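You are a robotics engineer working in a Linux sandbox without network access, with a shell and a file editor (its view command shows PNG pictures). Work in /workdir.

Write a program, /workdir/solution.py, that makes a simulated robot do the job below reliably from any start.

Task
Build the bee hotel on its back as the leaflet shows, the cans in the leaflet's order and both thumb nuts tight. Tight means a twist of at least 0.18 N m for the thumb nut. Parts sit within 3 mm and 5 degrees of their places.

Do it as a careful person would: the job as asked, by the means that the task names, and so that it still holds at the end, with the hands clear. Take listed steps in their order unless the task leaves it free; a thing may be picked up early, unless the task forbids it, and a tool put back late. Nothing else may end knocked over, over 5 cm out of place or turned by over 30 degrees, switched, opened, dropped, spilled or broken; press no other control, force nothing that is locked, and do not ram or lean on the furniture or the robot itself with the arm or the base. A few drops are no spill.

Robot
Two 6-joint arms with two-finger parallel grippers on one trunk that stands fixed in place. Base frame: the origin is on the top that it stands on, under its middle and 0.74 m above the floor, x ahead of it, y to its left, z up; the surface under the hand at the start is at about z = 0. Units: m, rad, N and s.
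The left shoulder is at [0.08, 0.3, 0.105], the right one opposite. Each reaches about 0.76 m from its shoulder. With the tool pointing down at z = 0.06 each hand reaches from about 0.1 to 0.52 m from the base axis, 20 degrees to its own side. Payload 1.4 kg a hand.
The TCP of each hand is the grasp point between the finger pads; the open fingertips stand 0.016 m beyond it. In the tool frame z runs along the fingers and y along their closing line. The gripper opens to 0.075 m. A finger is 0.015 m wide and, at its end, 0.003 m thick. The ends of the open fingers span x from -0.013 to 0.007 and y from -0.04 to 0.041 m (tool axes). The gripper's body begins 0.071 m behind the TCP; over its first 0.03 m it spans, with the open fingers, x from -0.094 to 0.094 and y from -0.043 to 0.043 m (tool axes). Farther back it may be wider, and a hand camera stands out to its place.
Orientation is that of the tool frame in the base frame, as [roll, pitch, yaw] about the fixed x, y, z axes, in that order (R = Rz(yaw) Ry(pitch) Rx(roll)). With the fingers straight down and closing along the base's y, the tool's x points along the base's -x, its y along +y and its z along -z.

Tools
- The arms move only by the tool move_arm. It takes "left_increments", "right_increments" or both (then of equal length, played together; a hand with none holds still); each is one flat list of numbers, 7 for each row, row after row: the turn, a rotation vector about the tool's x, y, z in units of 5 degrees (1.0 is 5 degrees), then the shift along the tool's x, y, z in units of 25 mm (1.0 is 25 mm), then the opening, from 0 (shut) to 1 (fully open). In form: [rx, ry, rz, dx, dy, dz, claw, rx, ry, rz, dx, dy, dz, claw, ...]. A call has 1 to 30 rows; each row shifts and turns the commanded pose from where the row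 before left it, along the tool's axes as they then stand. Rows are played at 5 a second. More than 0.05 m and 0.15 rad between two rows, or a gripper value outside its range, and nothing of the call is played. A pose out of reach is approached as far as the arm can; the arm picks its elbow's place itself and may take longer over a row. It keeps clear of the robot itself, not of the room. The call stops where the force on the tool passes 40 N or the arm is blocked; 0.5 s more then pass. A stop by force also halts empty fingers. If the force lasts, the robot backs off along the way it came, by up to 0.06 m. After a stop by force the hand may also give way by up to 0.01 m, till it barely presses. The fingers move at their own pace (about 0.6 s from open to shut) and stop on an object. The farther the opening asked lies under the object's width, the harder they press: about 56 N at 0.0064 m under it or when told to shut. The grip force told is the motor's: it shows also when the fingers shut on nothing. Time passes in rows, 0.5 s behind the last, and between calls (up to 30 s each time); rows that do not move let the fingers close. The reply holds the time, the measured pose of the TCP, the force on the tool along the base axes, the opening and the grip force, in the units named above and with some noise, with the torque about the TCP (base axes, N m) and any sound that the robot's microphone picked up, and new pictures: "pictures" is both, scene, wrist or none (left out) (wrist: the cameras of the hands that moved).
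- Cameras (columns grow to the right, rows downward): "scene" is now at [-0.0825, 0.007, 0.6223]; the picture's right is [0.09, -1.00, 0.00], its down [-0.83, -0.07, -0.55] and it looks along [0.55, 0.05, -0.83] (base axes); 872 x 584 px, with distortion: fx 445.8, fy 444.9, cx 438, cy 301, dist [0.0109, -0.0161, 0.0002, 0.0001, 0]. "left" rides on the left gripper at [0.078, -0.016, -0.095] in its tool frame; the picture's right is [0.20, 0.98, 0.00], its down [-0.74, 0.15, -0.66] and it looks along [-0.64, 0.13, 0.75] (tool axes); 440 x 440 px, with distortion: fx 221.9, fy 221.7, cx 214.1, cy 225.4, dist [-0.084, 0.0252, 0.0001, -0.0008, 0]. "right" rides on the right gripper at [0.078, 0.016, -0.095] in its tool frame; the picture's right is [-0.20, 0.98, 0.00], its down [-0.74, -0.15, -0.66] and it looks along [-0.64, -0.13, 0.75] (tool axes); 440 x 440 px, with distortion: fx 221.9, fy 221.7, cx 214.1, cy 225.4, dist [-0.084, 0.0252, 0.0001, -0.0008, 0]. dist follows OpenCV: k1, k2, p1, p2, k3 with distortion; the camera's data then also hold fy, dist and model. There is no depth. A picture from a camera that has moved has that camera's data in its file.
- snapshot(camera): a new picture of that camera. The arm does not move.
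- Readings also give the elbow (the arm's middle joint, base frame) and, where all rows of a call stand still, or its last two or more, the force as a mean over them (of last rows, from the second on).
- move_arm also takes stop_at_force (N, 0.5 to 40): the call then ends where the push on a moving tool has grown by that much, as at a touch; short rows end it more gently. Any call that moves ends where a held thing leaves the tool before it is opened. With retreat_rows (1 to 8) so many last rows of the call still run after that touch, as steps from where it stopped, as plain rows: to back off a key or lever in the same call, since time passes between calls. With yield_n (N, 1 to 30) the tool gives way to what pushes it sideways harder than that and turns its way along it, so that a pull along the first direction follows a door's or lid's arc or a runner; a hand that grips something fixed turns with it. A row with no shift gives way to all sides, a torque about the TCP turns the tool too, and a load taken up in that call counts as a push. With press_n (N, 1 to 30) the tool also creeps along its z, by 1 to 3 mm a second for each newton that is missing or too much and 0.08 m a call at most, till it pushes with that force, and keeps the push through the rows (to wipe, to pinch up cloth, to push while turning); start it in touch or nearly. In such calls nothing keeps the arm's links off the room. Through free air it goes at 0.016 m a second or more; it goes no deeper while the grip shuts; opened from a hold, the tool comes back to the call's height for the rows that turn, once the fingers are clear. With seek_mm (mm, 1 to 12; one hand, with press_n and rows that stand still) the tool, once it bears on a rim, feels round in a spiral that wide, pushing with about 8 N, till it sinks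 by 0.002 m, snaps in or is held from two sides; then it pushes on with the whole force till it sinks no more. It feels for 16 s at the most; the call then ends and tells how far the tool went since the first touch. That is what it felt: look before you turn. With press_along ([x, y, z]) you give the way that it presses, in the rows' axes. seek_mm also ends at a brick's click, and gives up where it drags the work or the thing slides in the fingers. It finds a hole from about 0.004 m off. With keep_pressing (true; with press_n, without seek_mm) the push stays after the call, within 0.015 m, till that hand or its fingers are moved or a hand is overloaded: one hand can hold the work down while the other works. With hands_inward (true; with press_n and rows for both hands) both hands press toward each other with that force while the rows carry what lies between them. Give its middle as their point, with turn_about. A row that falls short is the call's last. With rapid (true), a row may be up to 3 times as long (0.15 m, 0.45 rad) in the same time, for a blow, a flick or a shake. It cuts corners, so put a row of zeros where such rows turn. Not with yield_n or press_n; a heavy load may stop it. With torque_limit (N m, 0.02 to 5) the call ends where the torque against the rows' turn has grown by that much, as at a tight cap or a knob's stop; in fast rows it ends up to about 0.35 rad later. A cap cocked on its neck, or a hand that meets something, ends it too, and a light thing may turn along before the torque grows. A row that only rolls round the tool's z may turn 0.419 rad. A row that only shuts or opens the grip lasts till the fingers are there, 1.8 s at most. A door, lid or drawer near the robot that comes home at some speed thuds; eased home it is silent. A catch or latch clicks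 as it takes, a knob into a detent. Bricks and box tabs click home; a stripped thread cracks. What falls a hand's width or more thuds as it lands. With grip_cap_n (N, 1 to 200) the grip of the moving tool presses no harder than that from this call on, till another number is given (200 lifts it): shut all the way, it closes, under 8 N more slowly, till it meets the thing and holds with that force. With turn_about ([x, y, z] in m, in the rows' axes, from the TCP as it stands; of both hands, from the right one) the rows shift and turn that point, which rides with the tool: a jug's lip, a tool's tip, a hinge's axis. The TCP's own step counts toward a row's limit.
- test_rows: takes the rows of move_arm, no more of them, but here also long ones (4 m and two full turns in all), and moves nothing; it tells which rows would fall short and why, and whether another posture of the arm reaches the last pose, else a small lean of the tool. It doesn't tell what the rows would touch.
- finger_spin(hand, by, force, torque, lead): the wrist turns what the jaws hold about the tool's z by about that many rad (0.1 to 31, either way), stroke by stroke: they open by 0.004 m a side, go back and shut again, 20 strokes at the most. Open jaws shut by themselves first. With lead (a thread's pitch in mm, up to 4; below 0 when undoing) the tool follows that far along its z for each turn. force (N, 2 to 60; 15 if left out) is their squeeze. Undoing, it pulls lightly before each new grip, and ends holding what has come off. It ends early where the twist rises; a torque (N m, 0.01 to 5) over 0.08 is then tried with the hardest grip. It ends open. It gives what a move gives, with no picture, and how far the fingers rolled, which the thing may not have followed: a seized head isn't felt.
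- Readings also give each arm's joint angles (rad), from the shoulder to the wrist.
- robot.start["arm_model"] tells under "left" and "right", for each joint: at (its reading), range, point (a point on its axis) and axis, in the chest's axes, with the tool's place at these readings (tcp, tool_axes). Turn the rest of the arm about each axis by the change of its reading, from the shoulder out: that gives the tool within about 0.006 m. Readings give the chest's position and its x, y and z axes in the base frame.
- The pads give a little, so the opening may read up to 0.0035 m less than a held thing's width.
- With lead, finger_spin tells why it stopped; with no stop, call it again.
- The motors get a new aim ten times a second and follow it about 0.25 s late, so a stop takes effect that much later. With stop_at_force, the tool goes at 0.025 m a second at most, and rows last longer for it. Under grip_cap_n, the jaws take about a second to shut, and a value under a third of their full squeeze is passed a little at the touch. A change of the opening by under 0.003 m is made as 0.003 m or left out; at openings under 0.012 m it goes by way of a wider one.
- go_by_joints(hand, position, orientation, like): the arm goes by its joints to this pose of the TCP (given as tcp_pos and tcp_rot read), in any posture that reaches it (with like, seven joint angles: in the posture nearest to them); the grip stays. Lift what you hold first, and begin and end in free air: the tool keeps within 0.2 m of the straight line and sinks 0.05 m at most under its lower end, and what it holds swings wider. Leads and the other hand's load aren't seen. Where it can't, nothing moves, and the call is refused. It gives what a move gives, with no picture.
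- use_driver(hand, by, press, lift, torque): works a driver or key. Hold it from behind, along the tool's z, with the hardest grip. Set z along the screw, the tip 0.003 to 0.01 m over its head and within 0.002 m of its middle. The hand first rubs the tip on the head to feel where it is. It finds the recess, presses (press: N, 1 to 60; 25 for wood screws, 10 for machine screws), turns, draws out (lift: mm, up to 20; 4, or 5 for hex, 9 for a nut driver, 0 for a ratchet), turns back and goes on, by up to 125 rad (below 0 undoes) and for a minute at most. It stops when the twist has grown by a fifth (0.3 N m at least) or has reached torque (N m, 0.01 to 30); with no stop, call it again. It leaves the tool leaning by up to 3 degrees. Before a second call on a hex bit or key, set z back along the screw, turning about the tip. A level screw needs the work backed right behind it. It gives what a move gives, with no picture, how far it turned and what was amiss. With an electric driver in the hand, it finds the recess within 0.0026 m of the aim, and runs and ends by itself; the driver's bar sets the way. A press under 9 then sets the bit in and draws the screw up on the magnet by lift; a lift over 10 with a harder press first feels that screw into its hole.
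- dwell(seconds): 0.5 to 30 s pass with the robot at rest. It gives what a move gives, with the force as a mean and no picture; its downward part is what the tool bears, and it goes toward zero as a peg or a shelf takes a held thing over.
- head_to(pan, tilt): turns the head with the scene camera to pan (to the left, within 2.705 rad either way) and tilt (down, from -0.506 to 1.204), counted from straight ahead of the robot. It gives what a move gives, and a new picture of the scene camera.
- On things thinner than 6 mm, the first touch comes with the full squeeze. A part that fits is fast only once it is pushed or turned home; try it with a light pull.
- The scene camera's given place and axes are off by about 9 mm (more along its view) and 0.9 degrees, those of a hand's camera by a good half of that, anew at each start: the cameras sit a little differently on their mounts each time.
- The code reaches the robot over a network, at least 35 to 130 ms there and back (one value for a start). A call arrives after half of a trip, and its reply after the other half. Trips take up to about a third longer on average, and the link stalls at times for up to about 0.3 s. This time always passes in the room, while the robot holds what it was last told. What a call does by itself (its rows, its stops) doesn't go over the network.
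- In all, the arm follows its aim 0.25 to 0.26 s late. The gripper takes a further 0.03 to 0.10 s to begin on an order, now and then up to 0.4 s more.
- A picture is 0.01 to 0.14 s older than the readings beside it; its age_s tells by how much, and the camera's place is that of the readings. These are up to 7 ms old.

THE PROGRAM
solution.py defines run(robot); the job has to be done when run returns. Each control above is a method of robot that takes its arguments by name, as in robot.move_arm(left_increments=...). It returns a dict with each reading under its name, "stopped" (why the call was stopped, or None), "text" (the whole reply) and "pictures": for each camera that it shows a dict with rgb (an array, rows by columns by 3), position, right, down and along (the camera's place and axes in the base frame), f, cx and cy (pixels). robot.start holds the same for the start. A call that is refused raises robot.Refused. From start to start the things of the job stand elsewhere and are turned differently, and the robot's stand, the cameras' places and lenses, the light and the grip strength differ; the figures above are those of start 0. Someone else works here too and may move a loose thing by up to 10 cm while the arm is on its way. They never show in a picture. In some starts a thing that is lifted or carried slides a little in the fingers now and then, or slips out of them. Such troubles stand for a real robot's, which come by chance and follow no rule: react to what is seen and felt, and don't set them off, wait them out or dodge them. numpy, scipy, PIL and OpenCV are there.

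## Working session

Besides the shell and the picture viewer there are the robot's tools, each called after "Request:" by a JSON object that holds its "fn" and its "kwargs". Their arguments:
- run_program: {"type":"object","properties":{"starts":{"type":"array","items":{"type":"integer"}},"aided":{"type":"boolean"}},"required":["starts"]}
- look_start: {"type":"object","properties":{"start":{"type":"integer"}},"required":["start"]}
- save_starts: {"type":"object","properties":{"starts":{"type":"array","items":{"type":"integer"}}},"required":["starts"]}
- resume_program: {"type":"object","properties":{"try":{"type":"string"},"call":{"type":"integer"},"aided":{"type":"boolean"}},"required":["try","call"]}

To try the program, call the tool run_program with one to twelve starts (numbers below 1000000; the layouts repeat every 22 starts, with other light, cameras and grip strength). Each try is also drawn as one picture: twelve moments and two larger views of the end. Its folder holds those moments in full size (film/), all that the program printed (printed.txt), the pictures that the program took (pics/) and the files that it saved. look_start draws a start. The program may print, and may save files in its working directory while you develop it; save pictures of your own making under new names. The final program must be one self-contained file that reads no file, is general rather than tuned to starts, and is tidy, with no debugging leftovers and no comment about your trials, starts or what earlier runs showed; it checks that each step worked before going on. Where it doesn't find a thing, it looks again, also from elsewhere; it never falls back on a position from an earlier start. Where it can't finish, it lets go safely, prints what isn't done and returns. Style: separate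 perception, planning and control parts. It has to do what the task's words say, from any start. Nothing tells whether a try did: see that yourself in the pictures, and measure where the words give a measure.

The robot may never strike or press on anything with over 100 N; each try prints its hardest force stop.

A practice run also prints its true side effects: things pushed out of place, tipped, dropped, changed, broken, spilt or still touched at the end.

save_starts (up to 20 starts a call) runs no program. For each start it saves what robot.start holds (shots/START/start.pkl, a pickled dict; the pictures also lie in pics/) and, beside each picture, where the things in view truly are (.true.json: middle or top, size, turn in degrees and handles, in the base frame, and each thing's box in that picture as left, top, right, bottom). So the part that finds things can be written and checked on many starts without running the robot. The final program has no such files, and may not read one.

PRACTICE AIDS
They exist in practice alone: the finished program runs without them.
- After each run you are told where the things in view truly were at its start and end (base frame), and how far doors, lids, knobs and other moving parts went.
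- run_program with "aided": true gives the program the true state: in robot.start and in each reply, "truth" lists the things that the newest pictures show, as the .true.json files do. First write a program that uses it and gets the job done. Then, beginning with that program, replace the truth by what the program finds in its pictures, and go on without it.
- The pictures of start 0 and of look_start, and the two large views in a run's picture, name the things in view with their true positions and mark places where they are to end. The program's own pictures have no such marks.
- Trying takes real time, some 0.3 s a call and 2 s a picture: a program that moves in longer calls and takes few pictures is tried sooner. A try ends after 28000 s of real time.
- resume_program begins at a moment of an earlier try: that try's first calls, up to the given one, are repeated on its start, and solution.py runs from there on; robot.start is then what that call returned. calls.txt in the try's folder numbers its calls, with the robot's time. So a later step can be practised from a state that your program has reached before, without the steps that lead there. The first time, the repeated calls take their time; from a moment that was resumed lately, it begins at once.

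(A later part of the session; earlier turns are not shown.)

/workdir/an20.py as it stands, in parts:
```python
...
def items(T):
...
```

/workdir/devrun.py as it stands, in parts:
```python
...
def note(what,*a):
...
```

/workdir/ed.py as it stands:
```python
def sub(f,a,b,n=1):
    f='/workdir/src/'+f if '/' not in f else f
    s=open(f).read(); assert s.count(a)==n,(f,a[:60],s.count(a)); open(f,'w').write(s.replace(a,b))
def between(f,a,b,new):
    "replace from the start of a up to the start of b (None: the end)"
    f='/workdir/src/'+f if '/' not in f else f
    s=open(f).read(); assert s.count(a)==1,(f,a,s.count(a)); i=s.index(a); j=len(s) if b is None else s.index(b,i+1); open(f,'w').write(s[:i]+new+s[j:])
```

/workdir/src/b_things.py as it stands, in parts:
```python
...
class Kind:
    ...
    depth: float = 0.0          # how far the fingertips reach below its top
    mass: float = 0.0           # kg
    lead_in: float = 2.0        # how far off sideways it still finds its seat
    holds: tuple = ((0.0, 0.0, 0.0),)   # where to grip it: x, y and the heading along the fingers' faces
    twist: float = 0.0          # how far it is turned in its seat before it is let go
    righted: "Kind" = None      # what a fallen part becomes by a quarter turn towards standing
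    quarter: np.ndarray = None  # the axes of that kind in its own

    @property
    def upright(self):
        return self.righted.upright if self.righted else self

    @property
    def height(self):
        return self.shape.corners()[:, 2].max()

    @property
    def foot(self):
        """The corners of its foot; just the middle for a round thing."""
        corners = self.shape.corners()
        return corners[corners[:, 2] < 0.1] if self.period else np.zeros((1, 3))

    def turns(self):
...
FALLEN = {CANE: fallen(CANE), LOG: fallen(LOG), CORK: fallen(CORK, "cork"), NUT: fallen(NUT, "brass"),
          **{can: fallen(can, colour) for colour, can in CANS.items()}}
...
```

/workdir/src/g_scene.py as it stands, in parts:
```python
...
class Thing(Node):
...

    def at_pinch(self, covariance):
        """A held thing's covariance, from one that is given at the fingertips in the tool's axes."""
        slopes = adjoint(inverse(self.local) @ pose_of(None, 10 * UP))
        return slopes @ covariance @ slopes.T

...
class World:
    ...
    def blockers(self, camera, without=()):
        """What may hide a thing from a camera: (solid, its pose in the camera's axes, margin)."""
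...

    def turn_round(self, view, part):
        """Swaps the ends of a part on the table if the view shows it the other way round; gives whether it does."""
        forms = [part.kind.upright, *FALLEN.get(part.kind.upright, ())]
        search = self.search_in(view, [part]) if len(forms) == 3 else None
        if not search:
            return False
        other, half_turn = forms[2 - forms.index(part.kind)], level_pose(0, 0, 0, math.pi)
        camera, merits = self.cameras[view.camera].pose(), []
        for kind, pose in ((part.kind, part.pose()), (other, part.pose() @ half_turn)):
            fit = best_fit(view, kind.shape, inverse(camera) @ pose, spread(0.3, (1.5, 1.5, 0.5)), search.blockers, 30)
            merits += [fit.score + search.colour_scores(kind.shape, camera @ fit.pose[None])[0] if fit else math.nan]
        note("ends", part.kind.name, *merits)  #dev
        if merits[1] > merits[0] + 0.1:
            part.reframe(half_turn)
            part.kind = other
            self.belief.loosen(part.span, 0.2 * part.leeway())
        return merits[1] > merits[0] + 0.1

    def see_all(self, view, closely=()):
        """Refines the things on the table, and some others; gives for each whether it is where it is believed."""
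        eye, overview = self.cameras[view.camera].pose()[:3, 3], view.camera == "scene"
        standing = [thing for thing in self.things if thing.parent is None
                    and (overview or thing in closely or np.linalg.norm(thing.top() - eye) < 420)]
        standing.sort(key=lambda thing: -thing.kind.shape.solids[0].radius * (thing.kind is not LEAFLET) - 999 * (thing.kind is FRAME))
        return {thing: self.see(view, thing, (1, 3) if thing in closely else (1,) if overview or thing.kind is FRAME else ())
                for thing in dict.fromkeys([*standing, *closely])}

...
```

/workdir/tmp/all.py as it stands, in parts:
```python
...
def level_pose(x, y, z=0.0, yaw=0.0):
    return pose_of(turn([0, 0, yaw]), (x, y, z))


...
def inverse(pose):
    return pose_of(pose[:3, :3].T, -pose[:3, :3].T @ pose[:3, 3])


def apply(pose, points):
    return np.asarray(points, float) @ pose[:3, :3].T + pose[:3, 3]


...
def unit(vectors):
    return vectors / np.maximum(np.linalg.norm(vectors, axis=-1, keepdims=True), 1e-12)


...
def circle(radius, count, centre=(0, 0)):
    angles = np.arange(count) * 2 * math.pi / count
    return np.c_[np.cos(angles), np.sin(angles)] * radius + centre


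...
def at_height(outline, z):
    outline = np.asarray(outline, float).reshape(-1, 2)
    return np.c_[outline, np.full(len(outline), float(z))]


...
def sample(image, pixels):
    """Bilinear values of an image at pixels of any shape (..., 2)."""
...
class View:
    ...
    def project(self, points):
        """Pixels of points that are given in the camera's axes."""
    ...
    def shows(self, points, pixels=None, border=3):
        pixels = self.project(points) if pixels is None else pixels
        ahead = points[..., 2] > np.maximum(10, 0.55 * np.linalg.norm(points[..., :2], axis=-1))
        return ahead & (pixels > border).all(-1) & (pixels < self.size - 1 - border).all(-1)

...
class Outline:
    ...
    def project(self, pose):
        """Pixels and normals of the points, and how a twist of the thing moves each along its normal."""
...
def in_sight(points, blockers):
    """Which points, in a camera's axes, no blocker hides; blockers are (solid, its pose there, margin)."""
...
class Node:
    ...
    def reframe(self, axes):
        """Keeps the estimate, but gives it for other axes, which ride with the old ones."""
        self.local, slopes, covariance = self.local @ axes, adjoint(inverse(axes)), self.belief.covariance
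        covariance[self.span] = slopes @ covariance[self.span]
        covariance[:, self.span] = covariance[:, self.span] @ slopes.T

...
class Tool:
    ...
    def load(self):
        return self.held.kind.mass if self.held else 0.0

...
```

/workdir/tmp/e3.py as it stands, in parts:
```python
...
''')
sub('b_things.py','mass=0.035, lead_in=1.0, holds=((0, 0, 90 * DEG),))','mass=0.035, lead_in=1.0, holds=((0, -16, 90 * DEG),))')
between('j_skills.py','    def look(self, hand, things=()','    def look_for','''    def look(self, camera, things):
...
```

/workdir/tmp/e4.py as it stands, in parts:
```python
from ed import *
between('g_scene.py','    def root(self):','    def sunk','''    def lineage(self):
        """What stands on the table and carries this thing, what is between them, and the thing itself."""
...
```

```bash
cd /workdir && cat src/e_search.py src/f_world.py src/c_linkage.py; cat ed.py lg.py replay.py
```

```text
# ======================================================================================
# Perception: searching a picture for a thing by its colours
# ======================================================================================

class Search:
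    """Looks for things in one view, taken from a known pose, where blockers hide what is behind them."""

    UNSEEN = 0.3    # what a hidden spot counts

    def __init__(self, view, camera, blockers):
        self.view, self.eye, self.to_camera, self.blockers = view, camera[:3, 3], inverse(camera), blockers
        self.depths = np.full(view.rgb.shape[:2], 1e5, np.float32)
        for solid, pose, margin in sorted(blockers, key=lambda blocker: -apply(blocker[1], blocker[0].centre)[2]):
            corners = apply(pose, solid.corners + unit(solid.corners - solid.centre) * margin)
            if (corners[:, 2] > 5).all():
                outline = cv2.convexHull(view.project(corners).round().astype(np.int32))
                cv2.fillConvexPoly(self.depths, outline, float(corners[:, 2].mean()))

    def visible(self, points):
        """Pixels of points in the base frame, and whether each is in plain sight."""
        seen = apply(self.to_camera, points).astype(np.float32)
        pixels = self.view.project(seen)
        columns, rows = np.moveaxis(np.clip(pixels + 0.5, 0, self.view.size - 1).astype(int), -1, 0)
        return pixels, self.view.shows(seen, pixels) & (self.depths[rows, columns] > seen[..., 2] + 30)

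    def table_tint(self):
        """The table's colour in this picture, if enough of it shows."""
        pixels, visible = self.visible(at_height(grid(100, 480, -400, 400, 10), 0))
        pixels = pixels[visible]
        tints = sample(self.view.tints, pixels[sample(self.view.image, pixels).max(-1) < 245])
        return np.median(tints, 0) if len(tints) > 60 else None

    def colour_scores(self, shape, poses, limit=150):
        """For each pose in the base frame: how well the spots have their paints, and the surroundings not."""
        step = max(1, len(shape.spots) // limit)
        spots, normals, paints = shape.spots[::step], shape.normals[::step], shape.paints[::step]
        rotations = poses[:, :3, :3].transpose(0, 2, 1)
        points = spots @ rotations + poses[:, None, :3, 3]
        weights = np.clip(((normals @ rotations) * unit(self.eye - points)).sum(-1) - 0.15, 0, 0.5)
        pixels, visible = self.visible(points)
        logs, shares = 0, 1e-6
        for paint in set(paints):
            own = paints == paint
            values = np.where(visible[:, own], sample(self.view.likeness(paint), pixels[:, own]), self.UNSEEN)
            weight = weights[:, own].sum(1) + 1e-6
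            logs += np.sqrt(weight) * np.log((values * weights[:, own]).sum(1) / weight + 0.03)
            shares += np.sqrt(weight)
        middle, bearings = pixels.mean(1, keepdims=True), circle(1, 8)
        halo = middle + (1.3 * ((pixels - middle) @ bearings.T).max(1) + 3)[..., None] * bearings
        return np.exp(logs / shares) * (1 - 0.6 * sample(self.view.likeness(shape.main_paint()), halo).mean(1))

    def candidates(self, shape, rest, yaws, area, count):
        """The likeliest poses of a shape that lies as rest does, within an area and a range of yaws."""
        corners = apply(rest, shape.corners())
        radius, height = np.linalg.norm(corners[:, :2], axis=1).max(), corners[:, 2].mean()
        pitch = float(np.clip(radius / 7, 3.5, 14))
        yaw_pitch = 1.8 * pitch / radius if yaws[1] > yaws[0] else 0
        places = grid(*area, pitch)
        pixels, visible = self.visible(places @ np.eye(2, 3) + (*corners[:, :2].mean(0), height))
        density = sample(self.view.likeness(shape.main_paint()), pixels) * visible
        near, wide = (ndimage.uniform_filter(density, max(1, round(size * radius / pitch))) for size in (1, 3.5))
        order = np.argsort((0.7 * wide - near).ravel())[:600 if yaw_pitch else 3000]
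        places = places.reshape(-1, 2)[order[near.ravel()[order] > 0.04]]
        trials = np.array([(*place, yaw) for place in places for yaw in np.arange(yaws[0], yaws[1] + 1e-6, yaw_pitch or 1)])
        nudges = np.array(list(itertools.product((-1, 0, 1), (-1, 0, 1), (-1, 0, 1) if yaw_pitch else (0,))))
        best = []
        for level in range(4 if len(trials) else 0):
            scores = np.concatenate([self.colour_scores(shape, level_poses(part) @ rest, 200 if level else 50)
                                     for part in np.array_split(trials, 1 + len(trials) // 2000)])
            best = []
            for index in np.argsort(-scores)[:400]:
                if len(best) < 2 * count and all(
                        np.linalg.norm(trials[index, :2] - other[:2]) > min(0.8 * radius, 30) or
                        abs(wrap(trials[index, 2] - other[2], max(yaws[1] - yaws[0], 3))) > 0.5 for _, other in best):
                    best.append((scores[index], trials[index]))
            trials = np.vstack([trial + nudges * (pitch, pitch, yaw_pitch) * 0.7 / 1.8 ** level for _, trial in best])
        return [(score, level_poses(trial) @ rest) for score, trial in best[:count]]


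# ======================================================================================
# Perception: one Kalman filter holds where every thing, camera and hand truly is
# ======================================================================================

def spread(turns, shifts):
    """The covariance of a twist from its deviations, in degrees and mm."""
    return np.diag(np.r_[np.broadcast_to(turns, 3) * DEG, np.broadcast_to(shifts, 3)] ** 2)


class Belief:
    """The joint covariance of all estimates, each of which owns a slice of it."""

    def __init__(self):
        self.covariance = np.zeros((0, 0))
        self.owners = []

    def enrol(self, owner, covariance):
        span = slice(len(self.covariance), len(self.covariance) + len(covariance))
        self.covariance = np.pad(self.covariance, (0, len(covariance)))
        self.covariance[span, span] = covariance
        self.owners.append(owner)
        return span

    def reset(self, span, covariance):
        self.covariance[span], self.covariance[:, span] = 0, 0
        self.covariance[span, span] = covariance

    def loosen(self, span, covariance):
        self.covariance[span, span] += covariance

    def fade(self, span, kept, deviations):
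        """Keeps only a share of what is known about some estimates."""
        self.covariance[span] *= kept[:, None]
        self.covariance[:, span] *= kept
        self.loosen(span, np.diag((1 - kept ** 2) * deviations ** 2))

    def relative(self, origin, node):
        """The pose of node in origin's axes, and its twist for a change of each estimate."""
        if origin is None:
            return node.placed()
        (start, start_slopes), (end, end_slopes) = origin.placed(), node.placed()
        pose = inverse(start) @ end
        return pose, end_slopes - adjoint(inverse(pose)) @ start_slopes

    def doubt(self, slopes):
        return slopes @ self.covariance @ slopes.T

    def fuse(self, slopes, floor, information, pull):
        """Takes in a measurement of a twist, in information form; floor is its own further scatter."""
        link = self.covariance @ slopes.T
        gain = link @ np.linalg.inv(np.eye(len(floor)) + information @ (slopes @ link + floor))
        change = gain @ pull
        self.covariance -= gain @ information @ link.T
        self.covariance = (self.covariance + self.covariance.T) / 2
        for owner in self.owners:
            owner.correct(change[owner.span])


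class Node:
    """Something with an estimated pose in its parent's axes; no parent means the base frame."""

    def __init__(self, belief, parent, local, covariance):
        self.belief, self.parent, self.local = belief, parent, local
        self.span = belief.enrol(self, covariance)

    def correct(self, twist):
        self.local = twisted(self.local, twist)

    def pose(self):
        return self.parent.pose() @ self.local if self.parent else self.local

    def placed(self):
        """The pose in the base frame, and its twist for a change of each estimate."""
        pose, slopes = self.local, np.zeros((6, len(self.belief.covariance)))
        if self.parent:
            above, slopes = self.parent.placed()
            pose, slopes = above @ pose, adjoint(inverse(pose)) @ slopes
        slopes[:, self.span] += np.eye(6)
        return pose, slopes

    def put(self, parent, local, covariance):
        """Starts the estimate afresh."""
        self.parent, self.local = parent, local
        self.belief.reset(self.span, covariance)

    def reframe(self, axes):
        """Keeps the estimate, but gives it for other axes, which ride with the old ones."""
        self.local, slopes, covariance = self.local @ axes, adjoint(inverse(axes)), self.belief.covariance
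        covariance[self.span] = slopes @ covariance[self.span]
        covariance[:, self.span] = covariance[:, self.span] @ slopes.T

    def attach(self, parent):
        """Keeps the estimate, but lets it ride with another parent."""
        self.local, slopes = self.belief.relative(parent, self)
        self.parent, covariance = parent, self.belief.covariance
        covariance[self.span] = slopes @ covariance
        covariance[:, self.span] = covariance @ slopes.T


class Tool:
    """Where a hand truly is: its reading, plus the joints' offsets, sag and backlash."""

    MASSES = np.array([1.3, 1.0, 0.45, 0.4, 0.7])                       # kg, from the upper arm to the gripper
    SAG = np.array([0, 0.055, 0.03, 0.26, 0.45, 0]) * DEG               # per N m
    PLAY = np.array([0, 0, 0, 0.16, 0.05, 0]) * DEG                     # towards the load
    BACKLASH = np.array([0.15, 0.055, 0.03, 0.05, 0.12, 0.04]) * DEG    # against the last motion
    DRIFT = np.array([0.06, 0.08, 0.08, 0.12, 0.1, 0.1]) * DEG          # changes slowly with the posture
    SLACK = np.array([0.04, 0.03, 0.03, 0.045, 0.045, 0.04]) * DEG      # new with each move
    JOLT = np.diag(np.r_[np.zeros(18), 0.1, 0.15, 0.15, 0.5, 0.3, 0.1, np.zeros(6)] * DEG) ** 2    # a rare jump in the drift

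    def __init__(self, belief, linkage, root):
        self.belief, self.linkage, self.root = belief, linkage, root
        self.values = np.r_[np.zeros(6), self.SAG, self.PLAY, np.zeros(12)]
        offsets = np.array([0.8, 0.8, 0.8, 1.7, 1.5, 2.5]) * DEG
        self.span = belief.enrol(self, np.diag(np.r_[offsets, self.SAG * 0.4, self.PLAY * 0.6, self.DRIFT, self.SLACK] ** 2))
        self.reading, self.lag, self.opening = linkage.home, np.zeros(6), FULL_OPENING
        self.held, self.known = None, None

    def correct(self, change):
        self.values, self.known = self.values + change, None

    def follow(self, read_pose, opening):
        """Takes in a new reading."""
        reading = self.linkage.solve(read_pose)[0]
        step = reading - self.reading
        kept = np.repeat(np.exp(-np.abs(step).max() / np.array([0.6, 0.004])), 6)
        self.values[-12:] *= kept
        self.belief.fade(slice(self.span.stop - 12, self.span.stop), kept, np.r_[self.DRIFT, self.SLACK])
        self.lag = np.clip(self.lag - step, -self.BACKLASH, self.BACKLASH)
        self.reading, self.opening, self.known = reading, opening, None

    def torques(self, joints, links=1.0):
        """What the weights of the links and of the load do to each joint, in N m."""
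        tool, (pivots, axes) = self.linkage.forward(joints), self.linkage.hinges(joints)
        on_tool = np.array([(-30, 0, -90, 1), (0, 0, 25, 1)]) @ np.swapaxes(tool[..., :3, :], -1, -2)
        centres = np.concatenate([(pivots[..., 1:3, :] + pivots[..., 2:4, :]) / 2, pivots[..., 4:, :], on_tool], -2)
        masses = np.r_[links * self.MASSES, self.load()] * np.triu(np.ones((6, 6)), -1)
        arms = masses @ centres - masses.sum(1)[:, None] * pivots
        return (np.cross(arms, -0.00981 * UP) * axes).sum(-1)

    def load(self):
        return self.held.kind.mass if self.held else 0.0

    def features(self, joints):
        torques = self.torques(joints)
        ones = np.ones_like(torques)
        return np.stack([ones, torques, np.tanh(torques / 0.05), ones, ones], -2)

    def error(self, joints):
        """What the joints truly stand beyond their readings."""
        return (self.features(joints) * self.values.reshape(5, 6)).sum(-2) + self.lag

    def joints(self):
        return self.reading + self.error(self.reading)

    def joints_for(self, poses):
        """The true joints for each true pose of the tool, and how far their readings stay within range."""
        joints, margin = self.linkage.solve(inverse(self.root.pose()) @ poses)
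        readings = joints - self.error(joints)
        spare = np.minimum(readings - self.linkage.low, self.linkage.high - readings).min(-1)
        return joints, np.where(margin > -1, spare, -1)

    def pose_at(self, joints):
        return self.root.pose() @ self.linkage.forward(joints)

    def pose(self):
        return self.placed()[0]

    def placed(self):
        if self.known is None:
            joints = self.joints()
            own = self.linkage.jacobian(joints) @ np.hstack([np.diag(row) for row in self.features(self.reading)])
            self.known = self.linkage.forward(joints), own
        (local, own), (above, slopes) = self.known, self.root.placed()
        slopes = adjoint(inverse(local)) @ slopes
        slopes[:, self.span] += own
        return above @ local, slopes


# ======================================================================================
# The arms' kinematics
# ======================================================================================

JOINTS = [0, 1, 3, 4, 5, 6]     # the readings hold a seventh joint that this arm lacks
LEAST_ELBOW = 0.6               # a straighter arm does not come to rest


class Linkage:
    """One arm as the motors read it: a turning base, three joints in a plane, wrist yaw and roll."""

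    def __init__(self, start, hand):
        model, chest = start["arm_model"][hand], np.array(start["chest position"]) * 1000
        self.home = np.array(model["at"])[JOINTS]
        self.low, self.high = np.array(model["range"])[JOINTS].T
        self.low[2] = max(self.low[2], LEAST_ELBOW)
        self.pivots = np.array(model["point"])[JOINTS] * 1000 + chest
        self.axes = unit(np.array(model["axis"], float)[JOINTS])
        self.skews = np.array([skew(axis) for axis in self.axes])
        self.tool = pose_of(Rotation.from_matrix(np.array(model["tool_axes"]).T).as_matrix(),
                            np.array(model["tcp"]) * 1000 + chest)
        self.base = self.pivots[0] * [1, 1, 0]
        wrist = self.pivots[5] + self.axes[5] * (self.axes[5] @ (self.pivots[4] - self.pivots[5]))
        self.wrist = apply(inverse(self.tool), wrist)
        outward = unit((wrist - self.base) * [1, 1, 0])
        shoulder, elbow, knuckle, wrist = ((point - self.base) @ (outward + 1j * UP)
                                           for point in (*self.pivots[1:4], wrist))
        self.shoulder, self.upper, self.fore = shoulder, abs(elbow - shoulder), abs(knuckle - elbow)
        self.knuckle = (knuckle - wrist) * np.exp(-1j * np.angle(1j * self.tool[:3, 2] @ (outward + 1j * UP)))
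        self.signs = np.sign([self.axes[0] @ UP, -1, -1, -1, self.axes[4] @ outward, self.axes[5] @ self.tool[:3, 2]])
        self.home_bends = self.bends(self.tool)[0]

    def frames(self, joints):
        """How far each of the six links is displaced from its home pose; joints may be stacked."""
        angles = (np.asarray(joints, float) - self.home)[..., None, None]
        rotations = np.eye(3) + np.sin(angles) * self.skews + (1 - np.cos(angles)) * (self.skews @ self.skews)
        frames = np.zeros(rotations.shape[:-2] + (4, 4))
        frames[..., :3, :3], frames[..., 3, 3] = rotations, 1
        frames[..., :3, 3] = self.pivots - (rotations @ self.pivots[..., None])[..., 0]
        for link in range(1, 6):
            frames[..., link, :, :] = frames[..., link - 1, :, :] @ frames[..., link, :, :]
        return frames

    def forward(self, joints):
        return self.frames(joints)[..., 5, :, :] @ self.tool

    def hinges(self, joints):
        """A point on each joint's axis, and that axis."""
        frames = self.frames(joints)
        return ((frames[..., :3, :3] @ self.pivots[..., None])[..., 0] + frames[..., :3, 3],
                (frames[..., :3, :3] @ self.axes[..., None])[..., 0])

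    def jacobian(self, joints):
        """The tool's twist for a turn of each joint."""
        tool, (pivots, axes) = self.forward(joints), self.hinges(joints)
        return np.hstack([axes @ tool[:3, :3], np.cross(axes, tool[:3, 3] - pivots) @ tool[:3, :3]]).T

    def bends(self, tools):
        """The six angles that put the tool at each pose, and whether the arm is long enough."""
        wrist = tools[..., :3, :3] @ self.wrist + tools[..., :3, 3] - self.base
        heading = np.arctan2(wrist[..., 1], wrist[..., 0])
        outward = unit(wrist * [1, 1, 0])
        plane, fingers = outward + 1j * UP, tools[..., :3, 2]
        pitch = np.angle(1j * (fingers * plane).sum(-1))
        yaw = np.arcsin(np.clip((fingers * np.cross(UP, outward)).sum(-1), -1, 1))
        ahead = np.cos(pitch)[..., None] * outward + np.sin(pitch)[..., None] * UP
        roll = np.arctan2((tools[..., :3, 1] * ahead).sum(-1), -(tools[..., :3, 0] * ahead).sum(-1))
        span = (wrist * plane).sum(-1) + self.knuckle * np.exp(1j * pitch) - self.shoulder
        cosine = (self.upper ** 2 + np.abs(span) ** 2 - self.fore ** 2) / (2 * self.upper * np.abs(span))
        upper = np.angle(span) + np.arccos(np.clip(cosine, -1, 1))
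        fore = np.angle(span - self.upper * np.exp(1j * upper))
        return np.stack([heading, upper, fore - upper, pitch - fore, yaw, roll], -1), np.abs(cosine) < 1

    def solve(self, tools):
        """Joints for each pose of the tool, and by how much they stay within their ranges."""
        bends, long_enough = self.bends(tools)
        joints = self.home + self.signs * (bends - self.home_bends)
        return joints, np.where(long_enough, np.minimum(joints - self.low, self.high - joints).min(-1), -1.0)
def sub(f,a,b,n=1):
    f='/workdir/src/'+f if '/' not in f else f
    s=open(f).read(); assert s.count(a)==n,(f,a[:60],s.count(a)); open(f,'w').write(s.replace(a,b))
def between(f,a,b,new):
    "replace from the start of a up to the start of b (None: the end)"
    f='/workdir/src/'+f if '/' not in f else f
    s=open(f).read(); assert s.count(a)==1,(f,a,s.count(a)); i=s.index(a); j=len(s) if b is None else s.index(b,i+1); open(f,'w').write(s[:i]+new+s[j:])
"python3 lg.py run [from to [regex]] [-v|-s]: compact log"
import sys,re
run=sys.argv[1]; a=[x for x in sys.argv[2:] if not x.startswith('-')]; lo,hi=(int(a[0]),int(a[1])) if a else (0,1e9); pat=a[2] if len(a)>2 else None
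out=[]
for l in open(f'/workdir/runs/{run}/log.txt'):
    try: n=int(l.split()[0])
    except: continue
    if not lo<=n<=hi: continue
    t=l[12:].strip()
    if '-s' in sys.argv:
        if re.match('plan |SETBACK|blocked|down|placed|survey|refused|call|nut',t):
            t=re.sub(r'\s+',' ',t).replace('[ ','[')
            if t.startswith('plan') : out.append('\n%d '%n+t[5:].replace(' direct',''))
            elif t.startswith('blocked'): out.append('B'+'/'.join('%.1f'%float(x) for x in t.split()[1:]))
            elif t.startswith('down'): out.append('D%.1f'%float(t.split()[-1]))
            elif t.startswith('placed'):
                s=re.findall(r'True|False|None',t); v=[float(x) for x in t[t.rindex('[')+1:-1].split()]
                out.append(''.join(x[0] for x in s)+('' if max(map(abs,v))<2.5 else str([round(x,1) for x in v]).replace(',','')))
            elif t.startswith('call'):
                if 'out of reach' in t: out.append('OOR')
                elif "'stopped'" in t: out.append('STOP(%s)'%t[t.index("'stopped'")+11:][:70])
                elif 'sound' in t or 'heard' in t: out.append(t[:160])
            elif t.startswith('refused'): out.append('ref')
            elif t.startswith('nut stroke'): out.append('%.1f/%02.0f'%(float(t.split()[2]),100*float(t.split()[3])))
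            elif t.startswith('nut torque'): out.append('%02.0f'%(100*float(t.split()[2])))
            elif t.startswith('nut sweep'): out.append('\n%d '%n+t[4:])
            else: out.append(t[:200].replace('nut ','') if t.startswith('nut') else t[:200])
    elif '-v' in sys.argv or not re.match('see |mv |sightings|fingers|checkpoint|route',t) or (pat and re.search(pat,t)): out.append('\n%d %s'%(n,re.sub(r'\s+',' ',t)[:170]))
o=' '.join(out)
if '-q' in sys.argv: o='\n'.join(x for x in o.split('\n') if not re.fullmatch(r'\d+ [a-z ]+ [\d\.]+ D-?[0-2]\.\d T+ ?',x))
print(o)
"event-level replay: the perception of a recorded run is redone offline with the present src"
import sys,glob,os,json,pickle; sys.path.insert(0,'/workdir')
import numpy as np, cv2, devrun
def picture(f):
    j=json.load(open(f[:-4]+'.json')); j['rgb']=np.ascontiguousarray(cv2.imread(f)[:,:,::-1]); return j
class End(BaseException): pass
class Fake:
    class Refused(Exception): pass
    def __init__(s,run,call,stop=1e9):
        s.rec=pickle.load(open(f'/workdir/runs/{run}/record.pkl','rb')); s.n=call; s.stop=stop
        fs=[f for f in sorted(glob.glob(f'/workdir/runs/{run}/pics/*.png'),key=lambda f:(int(os.path.basename(f).split('_')[0]),f)) if not os.path.basename(f).startswith('000')]
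        s.pics=dict(zip([i for i,r in enumerate(s.rec) if r[0] in('snapshot','head_to')],fs))
    def reply(s,i):
        name,args,r=s.rec[i]; r=dict(r)
        if i in s.pics: r['pictures']={args.get('camera','scene'):picture(s.pics[i])}
        return r
    def __getattr__(s,name):
        def f(**a):
            if s.n>=min(len(s.rec),s.stop) or s.rec[s.n][0]!=name: raise End((s.n,name))
            s.n+=1; return s.reply(s.n-1)
        return f
def zoom(m,view,items,centre,half=45,s=6):
    x0,y0=(np.array(centre)-half).astype(int); x0=int(np.clip(x0,0,view.size[0]-2*half)); y0=int(np.clip(y0,0,view.size[1]-2*half))
    im=cv2.resize((255*(view.rgb[y0:y0+2*half,x0:x0+2*half,::-1]/255.)**.7).astype(np.uint8),None,fx=s,fy=s,interpolation=cv2.INTER_CUBIC)
    for shape,pose,bl,col in items:
        o=m.Outline(view,shape,pose,bl)
        for p in view.project(m.apply(pose,o.points)): cv2.circle(im,tuple(np.round(((p-(x0,y0)+.5)*s-.5)*16).astype(int).tolist()),22,col,-1,cv2.LINE_AA,4)
    return im
def rerun(run,hook,first=0,stop=1e9,own=True):
    "replays a run from its last checkpoint before first, with its own code; hook(m,job,robot,what,*a) sees every note"
    os.chdir('/workdir/tmp'); open('log.txt','w').close(); m=devrun.load(f'/workdir/runs/{run}/all.py' if own else None)
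    cps=sorted(int(f[:-4]) for f in os.listdir(f'/workdir/runs/{run}/cp')); call=max([cps[0]]+[c for c in cps if c<=first])
    rb=Fake(run,call,stop); job=devrun.resume(rb,run,call); m.note=lambda *a: hook(m,job,rb,*a); m.print=lambda *a:None
    try: job.build()
    except (End,m.Stuck) as e: print(run,'ended',rb.n,e)
    return m,job
```

```bash
cd /workdir && grep -h "slipped" runs/0[12]*/log.txt runs/030*/log.txt -H | sed 's/runs\///; s/\/log.txt//' | cut -c1-110; cat > tmp/e1.py <<'E'
from ed import *
between('g_scene.py','    def turn_round(self','    def see_all(self','''    def turn_round(self, view, part):
        """Swaps the ends of a part on the table if the view shows it the other way round; gives whether it does."""
        forms = [part.kind.upright, *FALLEN.get(part.kind.upright, ())]
        if len(forms) < 3 or self.shows_top(view, part) in (None, part.faces(self.cameras[view.camera].pose()[:3, 3])):
            return False
        part.reframe(level_pose(0, 0, 0, math.pi))
        part.kind = forms[2 - forms.index(part.kind)]
        return True

    def shows_top(self, view, part):
        """Whether the end of a round part that faces the camera has the holes of its top; None if that is unclear."""
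        kind, camera = part.kind.upright, self.cameras[view.camera].pose()
        pose, height = inverse(camera) @ part.pose() @ part.kind.standing, kind.height * part.faces(camera[:3, 3])
        face = apply(pose, at_height([circle(share * kind.width / 2, 16) for share in (0.05, 0.15, 0.3, 0.45, 0.6)], height))
        facing = unit(inverse(pose)[:3, 3] - height * UP)[2] * (1 if height else -1)
        if facing < 0.3 or not (view.shows(face) & in_sight(face, self.blockers(view.camera, [part]))).all():
            return None
        contrast = np.ptp(np.percentile(sample(view.tints, view.project(face))[:, 0], (8, 70)))
        note("ends", part.kind.name, bool(height), facing, contrast)  #dev
        return True if contrast > 0.3 else False if contrast < 0.16 else None

''')
sub('g_scene.py','''    def at_pinch(self''','''    def faces(self, point):
        """Whether the end that belongs at the top is the one nearer to a point."""
        return bool(apply(inverse(self.pose() @ self.kind.standing), point)[2] > self.kind.upright.height / 2)

    def at_pinch(self''')
sub('b_things.py','''    @property
    def height(self):''','''    @property
    def standing(self):
        """The axes of the upright kind in its own."""
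        return self.quarter @ self.righted.standing if self.righted else np.eye(4)

    @property
    def height(self):''')
E
PYTHONPATH=. python3 tmp/e1.py; python3 lg.py 032_start13 300 450 -s
```

```text
024_start11: 519  581.9 SETBACK the roof has slipped out
026_start12: 133  173.4 SETBACK the block has slipped out
026_start12: 153  200.1 SETBACK the block has slipped out
026_start12: 293  382.4 SETBACK the cane has slipped out
026_start12: 321  420.0 SETBACK the cane has slipped out
026_start4: 561  686.6 SETBACK the log has slipped out
026_start4: 721  889.5 SETBACK the thumb nut has slipped out
029_start16: 342  369.1 SETBACK the blue can has slipped out
029_start17: 562  620.5 SETBACK the roof has slipped out
029_start21: 457  566.6 SETBACK the yellow can has slipped out
D0.8 F[0.0 0.0 -179.4 1.4 -0.1 -0.1] 
305 fallen red can right 6.07 SETBACK the fallen red can has moved 
314 fallen red can left 5.16 B16.4/16.4 B16.7/16.7 B15.1/15.1 B14.6/14.6 B12.6/12.6 B11.7/11.7 B11.6/11.6 B10.8/10.8 B11.3/11.3 B9.2/9.2 SETBACK the red can does not go in SETBACK stuck the red can does not go in D-0.8 T[-0.0 0.0 0.3 4.0 -2.4 -0.0] 
395 cork right 2.72 SETBACK dropped on purpose cork (163.1 -224.7 97.4 y4.6 l8.6) SETBACK the cork has slipped out 
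428 fallen cork right 20.81 relay OOR ref OOR ref OOR ref OOR SETBACK the fingers do not get down beside the fallen cork 
439 fallen cork right 26.11 relay OOR ref OOR SETBACK the fingers do not get down beside the fallen cork SETBACK stuck the fingers do not get down beside the fallen cork 
450 log right 2.82grep: runs/030*/log.txt: No such file or directory
```

```bash
cd /workdir && ls runs | tr '\n' ' '; python3 lg.py 026_start12 100 400 -s | cut -c1-260; tail -3 runs/026_start12/printed.txt; python3 lg.py 026_start4 540 800 -s | cut -c1-260; tail -3 runs/026_start4/printed.txt
```

```text
003_start0 004_start0 004_start1 004_start2 005_start0 005_start1 005_start10 006_start0 007_start0 008_start0 009_start0 010_start0 011_start0 012_start0 012_start2 013_start0 013_start1 013_start10 013_start2 013_start3 013_start4 013_start5 013_start6 013_start7 013_start8 013_start9 014_start1 014_start6 014_start7 015_start1 015_start6 015_start7 016_start6 017_start6 018_start6 019_start6 020_start6 021_start6 022_start6 023_start6 024_start11 024_start6 025_start6 026_start12 026_start13 026_start14 026_start15 026_start16 026_start17 026_start18 026_start19 026_start20 026_start21 026_start4 026_start5 027_start21 028_start17 029_start13 029_start14 029_start15 029_start16 029_start17 029_start21 029_start22 029_start23 029_start24 029_start26 029_start33 029_start34 030_start13 030_start14 031_start13 031_start15 032_start1 032_start13 032_start15 032_start2 B-0.7/-0.3 D0.6 TT 
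115 block left 0.88 SETBACK the block has moved 
122 block left 1.43 STOP('stopped in row 1 (left hand): the held thing left the tool; the comma) SETBACK the block has slipped out 
142 block left 1.82 STOP('stopped in row 11 (left hand): the held thing left the tool; the comm) SETBACK the block has slipped out 
162 block left 0.68 D-0.1 TT 
191 cane right 1.31 D-5.5 T 
221 cane left 2.76 SETBACK the rack has moved 
230 cane left 1.31 SETBACK the block has moved SETBACK the block has moved D-2.2 T 
269 cane left 0.86 SETBACK the block has moved STOP('stopped in row 5 (left hand): the held thing left the tool; the comma) SETBACK the cane has slipped out 
294 cane left 2.62 SETBACK the block has moved STOP('stopped in row 7 (left hand): the held thing left the tool; the comma) SETBACK the cane has slipped out 
322 cane left 1.94 SETBACK the block has moved SETBACK the block has moved D-0.7 T 
366 cane right 0.86 D0.2 T 
390 cane left 1.89
Stopping: the block has moved.
Not done: 8 x cane to place, 1 x blue can to place, 1 x yellow can to place, 1 x red can to place, 2 x cork to place, 1 x log to place, 1 x roof to place, 2 x thumb nut to place, 2 x thumb nut to tighten.
calls 591 clock 817.9 real 847 cpu 89
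D-0.3 TT 
549 log right 5.09 relay STOP('stopped in row 6 (right hand): the held thing left the tool; the comm) SETBACK the log has slipped out 
570 log right 5.09 relay D-0.3 T 
591 log left 2.09 D-0.4 TT 
619 roof right 4.68 relay D0.2 T 
649 roof left 1.50 D0.4 TT 
678 thumb nut left 2.76 SETBACK the frame has moved on 0.90 0.35 pull 0.42 1.23 TT 
710 thumb nut left 0.75 STOP('stopped in row 1 (left hand): the held thing left the tool; the comma) SETBACK the thumb nut has slipped out 
731 thumb nut left 0.92 on -0.69 0.56 pull 0.24 -0.37 TT 
758 sweep left 12.00 135.00 5.5/08 5.2/-0 4.8/02 4.5/-0 4.2/07 3.9/04
Trying again: the thumb nut has slipped out.
The bee hotel is built, and both thumb nuts are tight.
calls 1034 clock 1466.0 real 1667 cpu 79
```

```bash
cd /workdir && python3 lg.py 032_start13 314 334 "see.*can|ends" | cut -c1-150; ls runs/032_start13/ov | awk -F_ '$1>=314 && $1<=340' | tr '\n' ' '
```

```text
314 see scene fallen red can 0.65 s1 n23 [-0.00 0.00 0.06 | -0.4 1.3 -0.0] 
314 plan fallen red can left 5.16 direct 
320 see left fallen red can 0.73 s6 n87 [0.00 0.03 0.07 | -0.5 -1.1 -0.0] 
320 ends fallen red can 1.29 0.97 
320 pick fallen red can left [True] (169.0 40.2 -0.0 y90.3 l0.0) pitch 35.00 
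321 settle 0.76 0.10 
322 see left fallen red can 0.72 s2 n87 [0.02 0.01 0.07 | -0.2 0.1 0.3] 
322 ends fallen red can 1.24 0.92 
322 pick fallen red can left [True] (169.1 40.0 -0.0 y90.3 l0.0) pitch 35.00 
324 settle 1.13 -0.34 
325 call move_arm {'left_increments': 2, 'grip_cap_n': 200} {} [-1.0, 0.3, 0.4] [0.0, -0.05, -0.02] 0.0516 
325 width 51.60 
327 see left fallen red can 0.79 s2 n62 [-0.11 0.80 0.29 | -0.9 -0.2 0.5] 
327 held [True] (30.0 0.1 31.6 y-0.2 l145.9) 
327 place red can (110.0 120.0 0.0 y0.0 l0.0) clear 0.00 
328 call move_arm {'left_increments': 30} {'the left forearm leant on something, up to 7 N': ''} [-0.1, -0.2, 0.4] [-0.02, 0.04, 0.0] 0.0516 
329 see left red can 0.63 s1 n70 [-0.17 0.01 -0.06 | 0.1 -0.2 -0.2] 
330 call go_by_joints {'hand': 'left', 'position': [0.11635759582839912, 0.12193585771600783, 0.08301010044376766], 'orientation': [3.127777491493134,
330 settle 1.92 7.73 
331 call go_by_joints {'hand': 'left', 'position': [0.1159956601979082, 0.12237277597037917, 0.07977459618353379], 'orientation': [3.1268439164912367,
331 settle 1.53 7.60 
332 see left red can 0.59 s1 n71 [-0.10 0.02 -0.03 | 0.0 -0.1 -0.2] 
333 call go_by_joints {'hand': 'left', 'position': [0.1159316917257072, 0.12286243141242938, 0.07323064824462255], 'orientation': [-3.1398572743565327
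333 settle 1.57 13.38 
334 call go_by_joints {'hand': 'left', 'position': [0.11421654942374965, 0.1232415671179993, 0.07279648114764757], 'orientation': [3.110612480468789, 
334 settle 1.51 12.86 
334 blocked 16.36 16.36
314_scene.jpg 320_left.jpg 322_left.jpg 327_left.jpg 329_left.jpg 332_left.jpg 336_scene.jpg 337_left.jpg 340_scene.jpg 
```

```bash
cd /workdir && cat crop.py | head -30; grep -h "leant" runs/0[23]*/log.txt -H | sed 's/runs\///; s/\/log.txt//' | grep -o "^[^ ]* *[0-9]*\|'the [a-z ]* leant[^']*'" | paste - - | head -20; python3 - <<'E'
import pickle,numpy as np
r=pickle.load(open('/workdir/runs/032_start13/record.pkl','rb'))
for i in (327,329,330,332,333): print(r[i][0],{k:v for k,v in r[i][2].items() if k.startswith('left') or 'leant' in k})
E
```

```text
"python3 crop.py cols x0 y0 x1 y1 scale files..."
import sys,cv2; from mont import mont
c,x0,y0,x1,y1=map(int,sys.argv[1:6]); fs=sys.argv[7:]
mont([cv2.imread(f)[y0:y1,x0:x1] for f in fs],c,'/workdir/tmp/a.png',float(sys.argv[6]),[f.split('/')[1][4:]+' '+f.split('/')[-1][:-4] for f in fs])
032_start13: 328	'the left forearm leant on something, up to 7 N'
032_start13: 330	'the left forearm leant on something, up to 13 N'
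032_start13: 331	'the left forearm leant on something, up to 18 N'
032_start13: 333	'the left forearm leant on something, up to 23 N'
032_start13: 334	'the left forearm leant on something, up to 24 N'
032_start13: 335	'the left forearm leant on something, up to 23 N'
032_start13: 338	'the left forearm leant on something, up to 23 N'
032_start13: 339	'the left forearm leant on something, up to 24 N'
032_start13: 342	'the left forearm leant on something, up to 20 N'
032_start13: 343	'the left forearm leant on something, up to 20 N'
032_start13: 346	'the left forearm leant on something, up to 19 N'
032_start13: 347	'the left forearm leant on something, up to 20 N'
032_start13: 348	'the left forearm leant on something, up to 20 N'
032_start13: 351	'the left forearm leant on something, up to 20 N'
032_start13: 352	'the left forearm leant on something, up to 20 N'
032_start13: 355	'the left forearm leant on something, up to 19 N'
032_start13: 356	'the left forearm leant on something, up to 20 N'
032_start13: 357	'the left forearm leant on something, up to 20 N'
032_start13: 360	'the left forearm leant on something, up to 18 N'
032_start13: 361	'the left forearm leant on something, up to 19 N'
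move_arm {'left_tcp_pos': [0.1158, 0.1236, 0.0917], 'left_tcp_rot': [-3.141, -1.014, -2.615], 'left_contact_force': [-0.1, -0.2, 0.4], 'left_torque': [-0.02, 0.04, 0.0], 'left_gripper_width': 0.0516, 'left_gripper_force': 60.7, 'left_joint angles': [0.442, 0.223, 0.0, 2.302, 1.354, 0.796, 0.656], 'left_elbow': [0.1311, 0.2661, 0.362], "left joints allow a turn about the tool's z of": [2.967, -1.396], 'the left forearm leant on something, up to 7 N': ''}
go_by_joints {'left_tcp_pos': [0.1164, 0.1227, 0.0916], 'left_tcp_rot': [3.14, -1.016, -2.608], 'left_contact_force': [-0.1, -0.4, 1.7], 'left_torque': [0.06, 0.08, -0.02], 'left_gripper_width': 0.0516, 'left_gripper_force': 58.4, 'left_joint angles': [0.442, 0.223, 0.0, 2.304, 1.351, 0.791, 0.661], 'left_elbow': [0.1311, 0.2661, 0.362], 'the left forearm leant on something, up to 13 N': ''}
go_by_joints {'left_tcp_pos': [0.1164, 0.1225, 0.0915], 'left_tcp_rot': [3.14, -1.016, -2.606], 'left_contact_force': [-0.2, -0.6, 3.9], 'left_torque': [0.07, 0.12, -0.02], 'left_gripper_width': 0.0516, 'left_gripper_force': 58.2, 'left_joint angles': [0.442, 0.223, 0.0, 2.304, 1.349, 0.791, 0.661], 'left_elbow': [0.1311, 0.2661, 0.362], 'the left forearm leant on something, up to 18 N': ''}
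go_by_joints {'left_tcp_pos': [0.1164, 0.1227, 0.0909], 'left_tcp_rot': [-3.131, -1.014, -2.618], 'left_contact_force': [-1.4, -1.0, 3.1], 'left_torque': [0.13, 0.18, -0.04], 'left_gripper_width': 0.0516, 'left_gripper_force': 58.1, 'left_joint angles': [0.442, 0.223, 0.0, 2.306, 1.344, 0.789, 0.658], 'left_elbow': [0.1311, 0.2661, 0.362], 'the left forearm leant on something, up to 23 N': ''}
go_by_joints {'left_tcp_pos': [0.1165, 0.1227, 0.0902], 'left_tcp_rot': [-3.135, -1.016, -2.613], 'left_contact_force': [-1.0, -1.7, 5.0], 'left_torque': [0.11, 0.16, -0.03], 'left_gripper_width': 0.0516, 'left_gripper_force': 57.8, 'left_joint angles': [0.442, 0.225, 0.0, 2.307, 1.34, 0.789, 0.66], 'left_elbow': [0.1311, 0.2661, 0.362], 'the left forearm leant on something, up to 24 N': ''}
```

View /workdir/runs/032_start13/ov/336_scene.jpg

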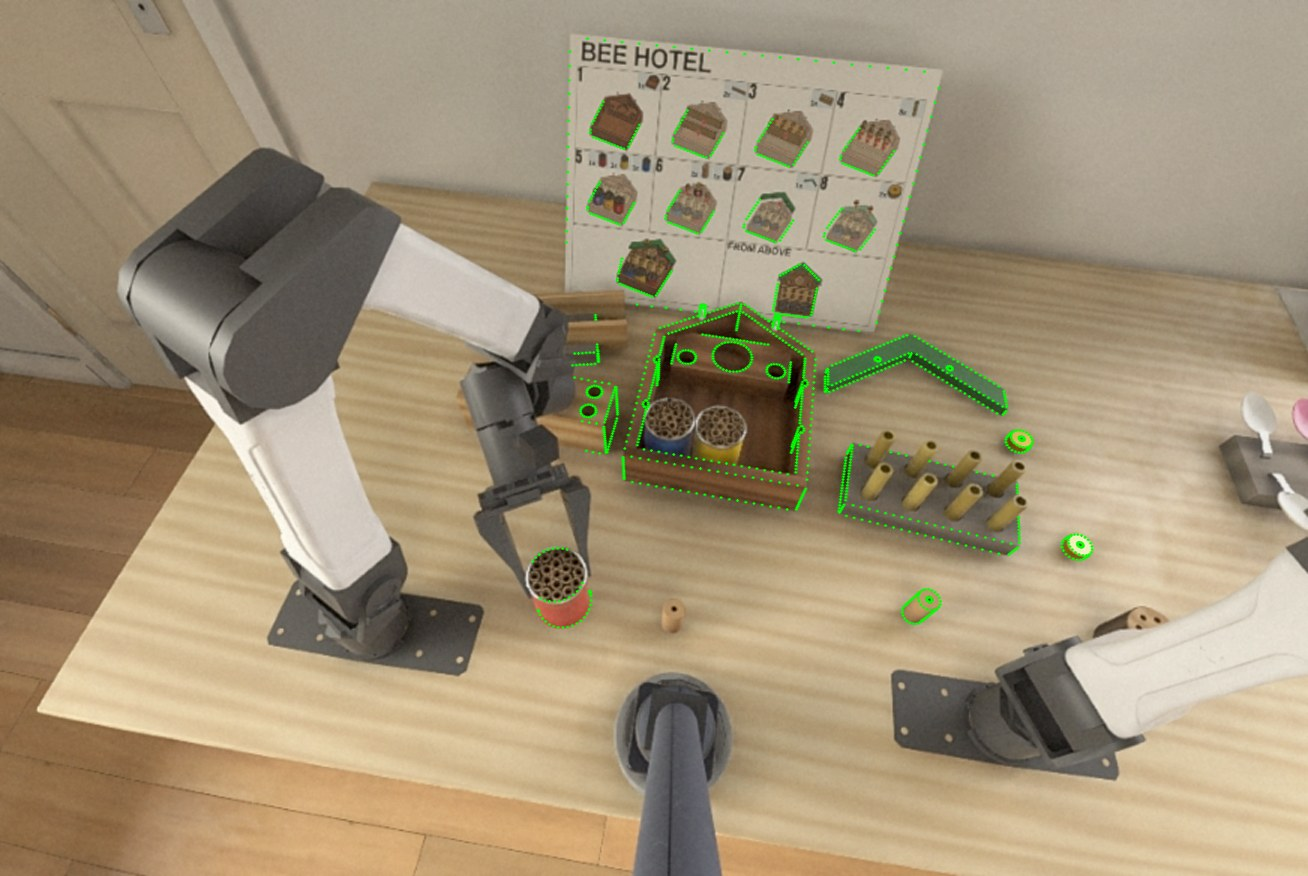

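```bash
cd /workdir && cat > tmp/slips.py <<'E'
import pickle,numpy as np,glob,re,sys
for f in sorted(sum((glob.glob('/workdir/runs/%s*/record.pkl'%a) for a in sys.argv[1:]),[])):
    r=pickle.load(open(f,'rb')); last=None
    for i,(n,a,rep) in enumerate(r):
        if a.get('grip_cap_n')==200 and n=='move_arm':
            h='left' if 'left_increments' in a else 'right'; last=(i,h,np.array(rep[h+'_tcp_pos'])*1000,rep['clock'],rep[h+'_gripper_width'])
        if rep.get('stopped') and 'held thing' in rep['stopped']:
            h=last[1]; print(f.split('/')[3],i+1,'calls after grip',i-last[0],'t %.1f'%(rep['clock']-last[3]),'w %.0f'%(last[4]*1e3),'from',last[2].round(),'moved',(np.array(rep[h+'_tcp_pos'])*1000-last[2]).round(),rep['stopped'][11:17],[k for k in rep if 'thud' in k or 'sound' in k],rep.get('sound'))
E
python3 tmp/slips.py 02 03
```

```text
024_start11 519 calls after grip 3 t 3.6 w 25 from [413. -24.  20.] moved [  5.  22. 132.] row 8  [] None
026_start12 133 calls after grip 3 t 1.9 w 56 from [283. 353.  66.] moved [ 1.  0. 20.] row 1  [] None
026_start12 153 calls after grip 3 t 4.2 w 56 from [275. 358.  67.] moved [ 30. -63.  52.] row 11 [] None
026_start12 293 calls after grip 16 t 21.5 w 14 from [ 254. -115.   87.] moved [-93. 637.  88.] row 5  [] None
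026_start12 321 calls after grip 16 t 22.1 w 14 from [402. -52.  82.] moved [-239.  572.   91.] row 7  [] None
026_start13 972 calls after grip 135 t 271.7 w 36 from [467.  31.  92.] moved [-314.  473.   87.] row 16 [] None
026_start13 1016 calls after grip 43 t 81.1 w 36 from [444. -54.  96.] moved [  2. -11.   0.] row 13 [] None
026_start13 1027 calls after grip 10 t 15.6 w 36 from [443. -65.  96.] moved [1. 3. 0.] row 14 [] None
026_start13 1082 calls after grip 54 t 106.5 w 36 from [444. -63.  96.] moved [ 0. -2. -0.] row 13 [] None
026_start13 1093 calls after grip 10 t 16.2 w 36 from [445. -64.  95.] moved [-1.  0. -0.] row 13 [] None
026_start4 561 calls after grip 3 t 3.4 w 44 from [ 280. -362.   53.] moved [13. 38. 42.] row 6  [] None
026_start4 721 calls after grip 3 t 2.3 w 25 from [116.  48.  25.] moved [ 2. -1. 21.] row 1  [] None
026_start5 894 calls after grip 119 t 236.2 w 36 from [462. 167.  92.] moved [  5. -89.   1.] row 17 [] None
029_start16 342 calls after grip 3 t 3.1 w 52 from [158. 215.  69.] moved [20. -4. 69.] row 6  [] None
029_start17 562 calls after grip 3 t 1.9 w 25 from [ 460. -222.   15.] moved [ 4.  1. 23.] row 1  [] None
029_start21 457 calls after grip 3 t 5.0 w 51 from [262. 260.  72.] moved [  76. -206.  128.] row 13 [] None
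```

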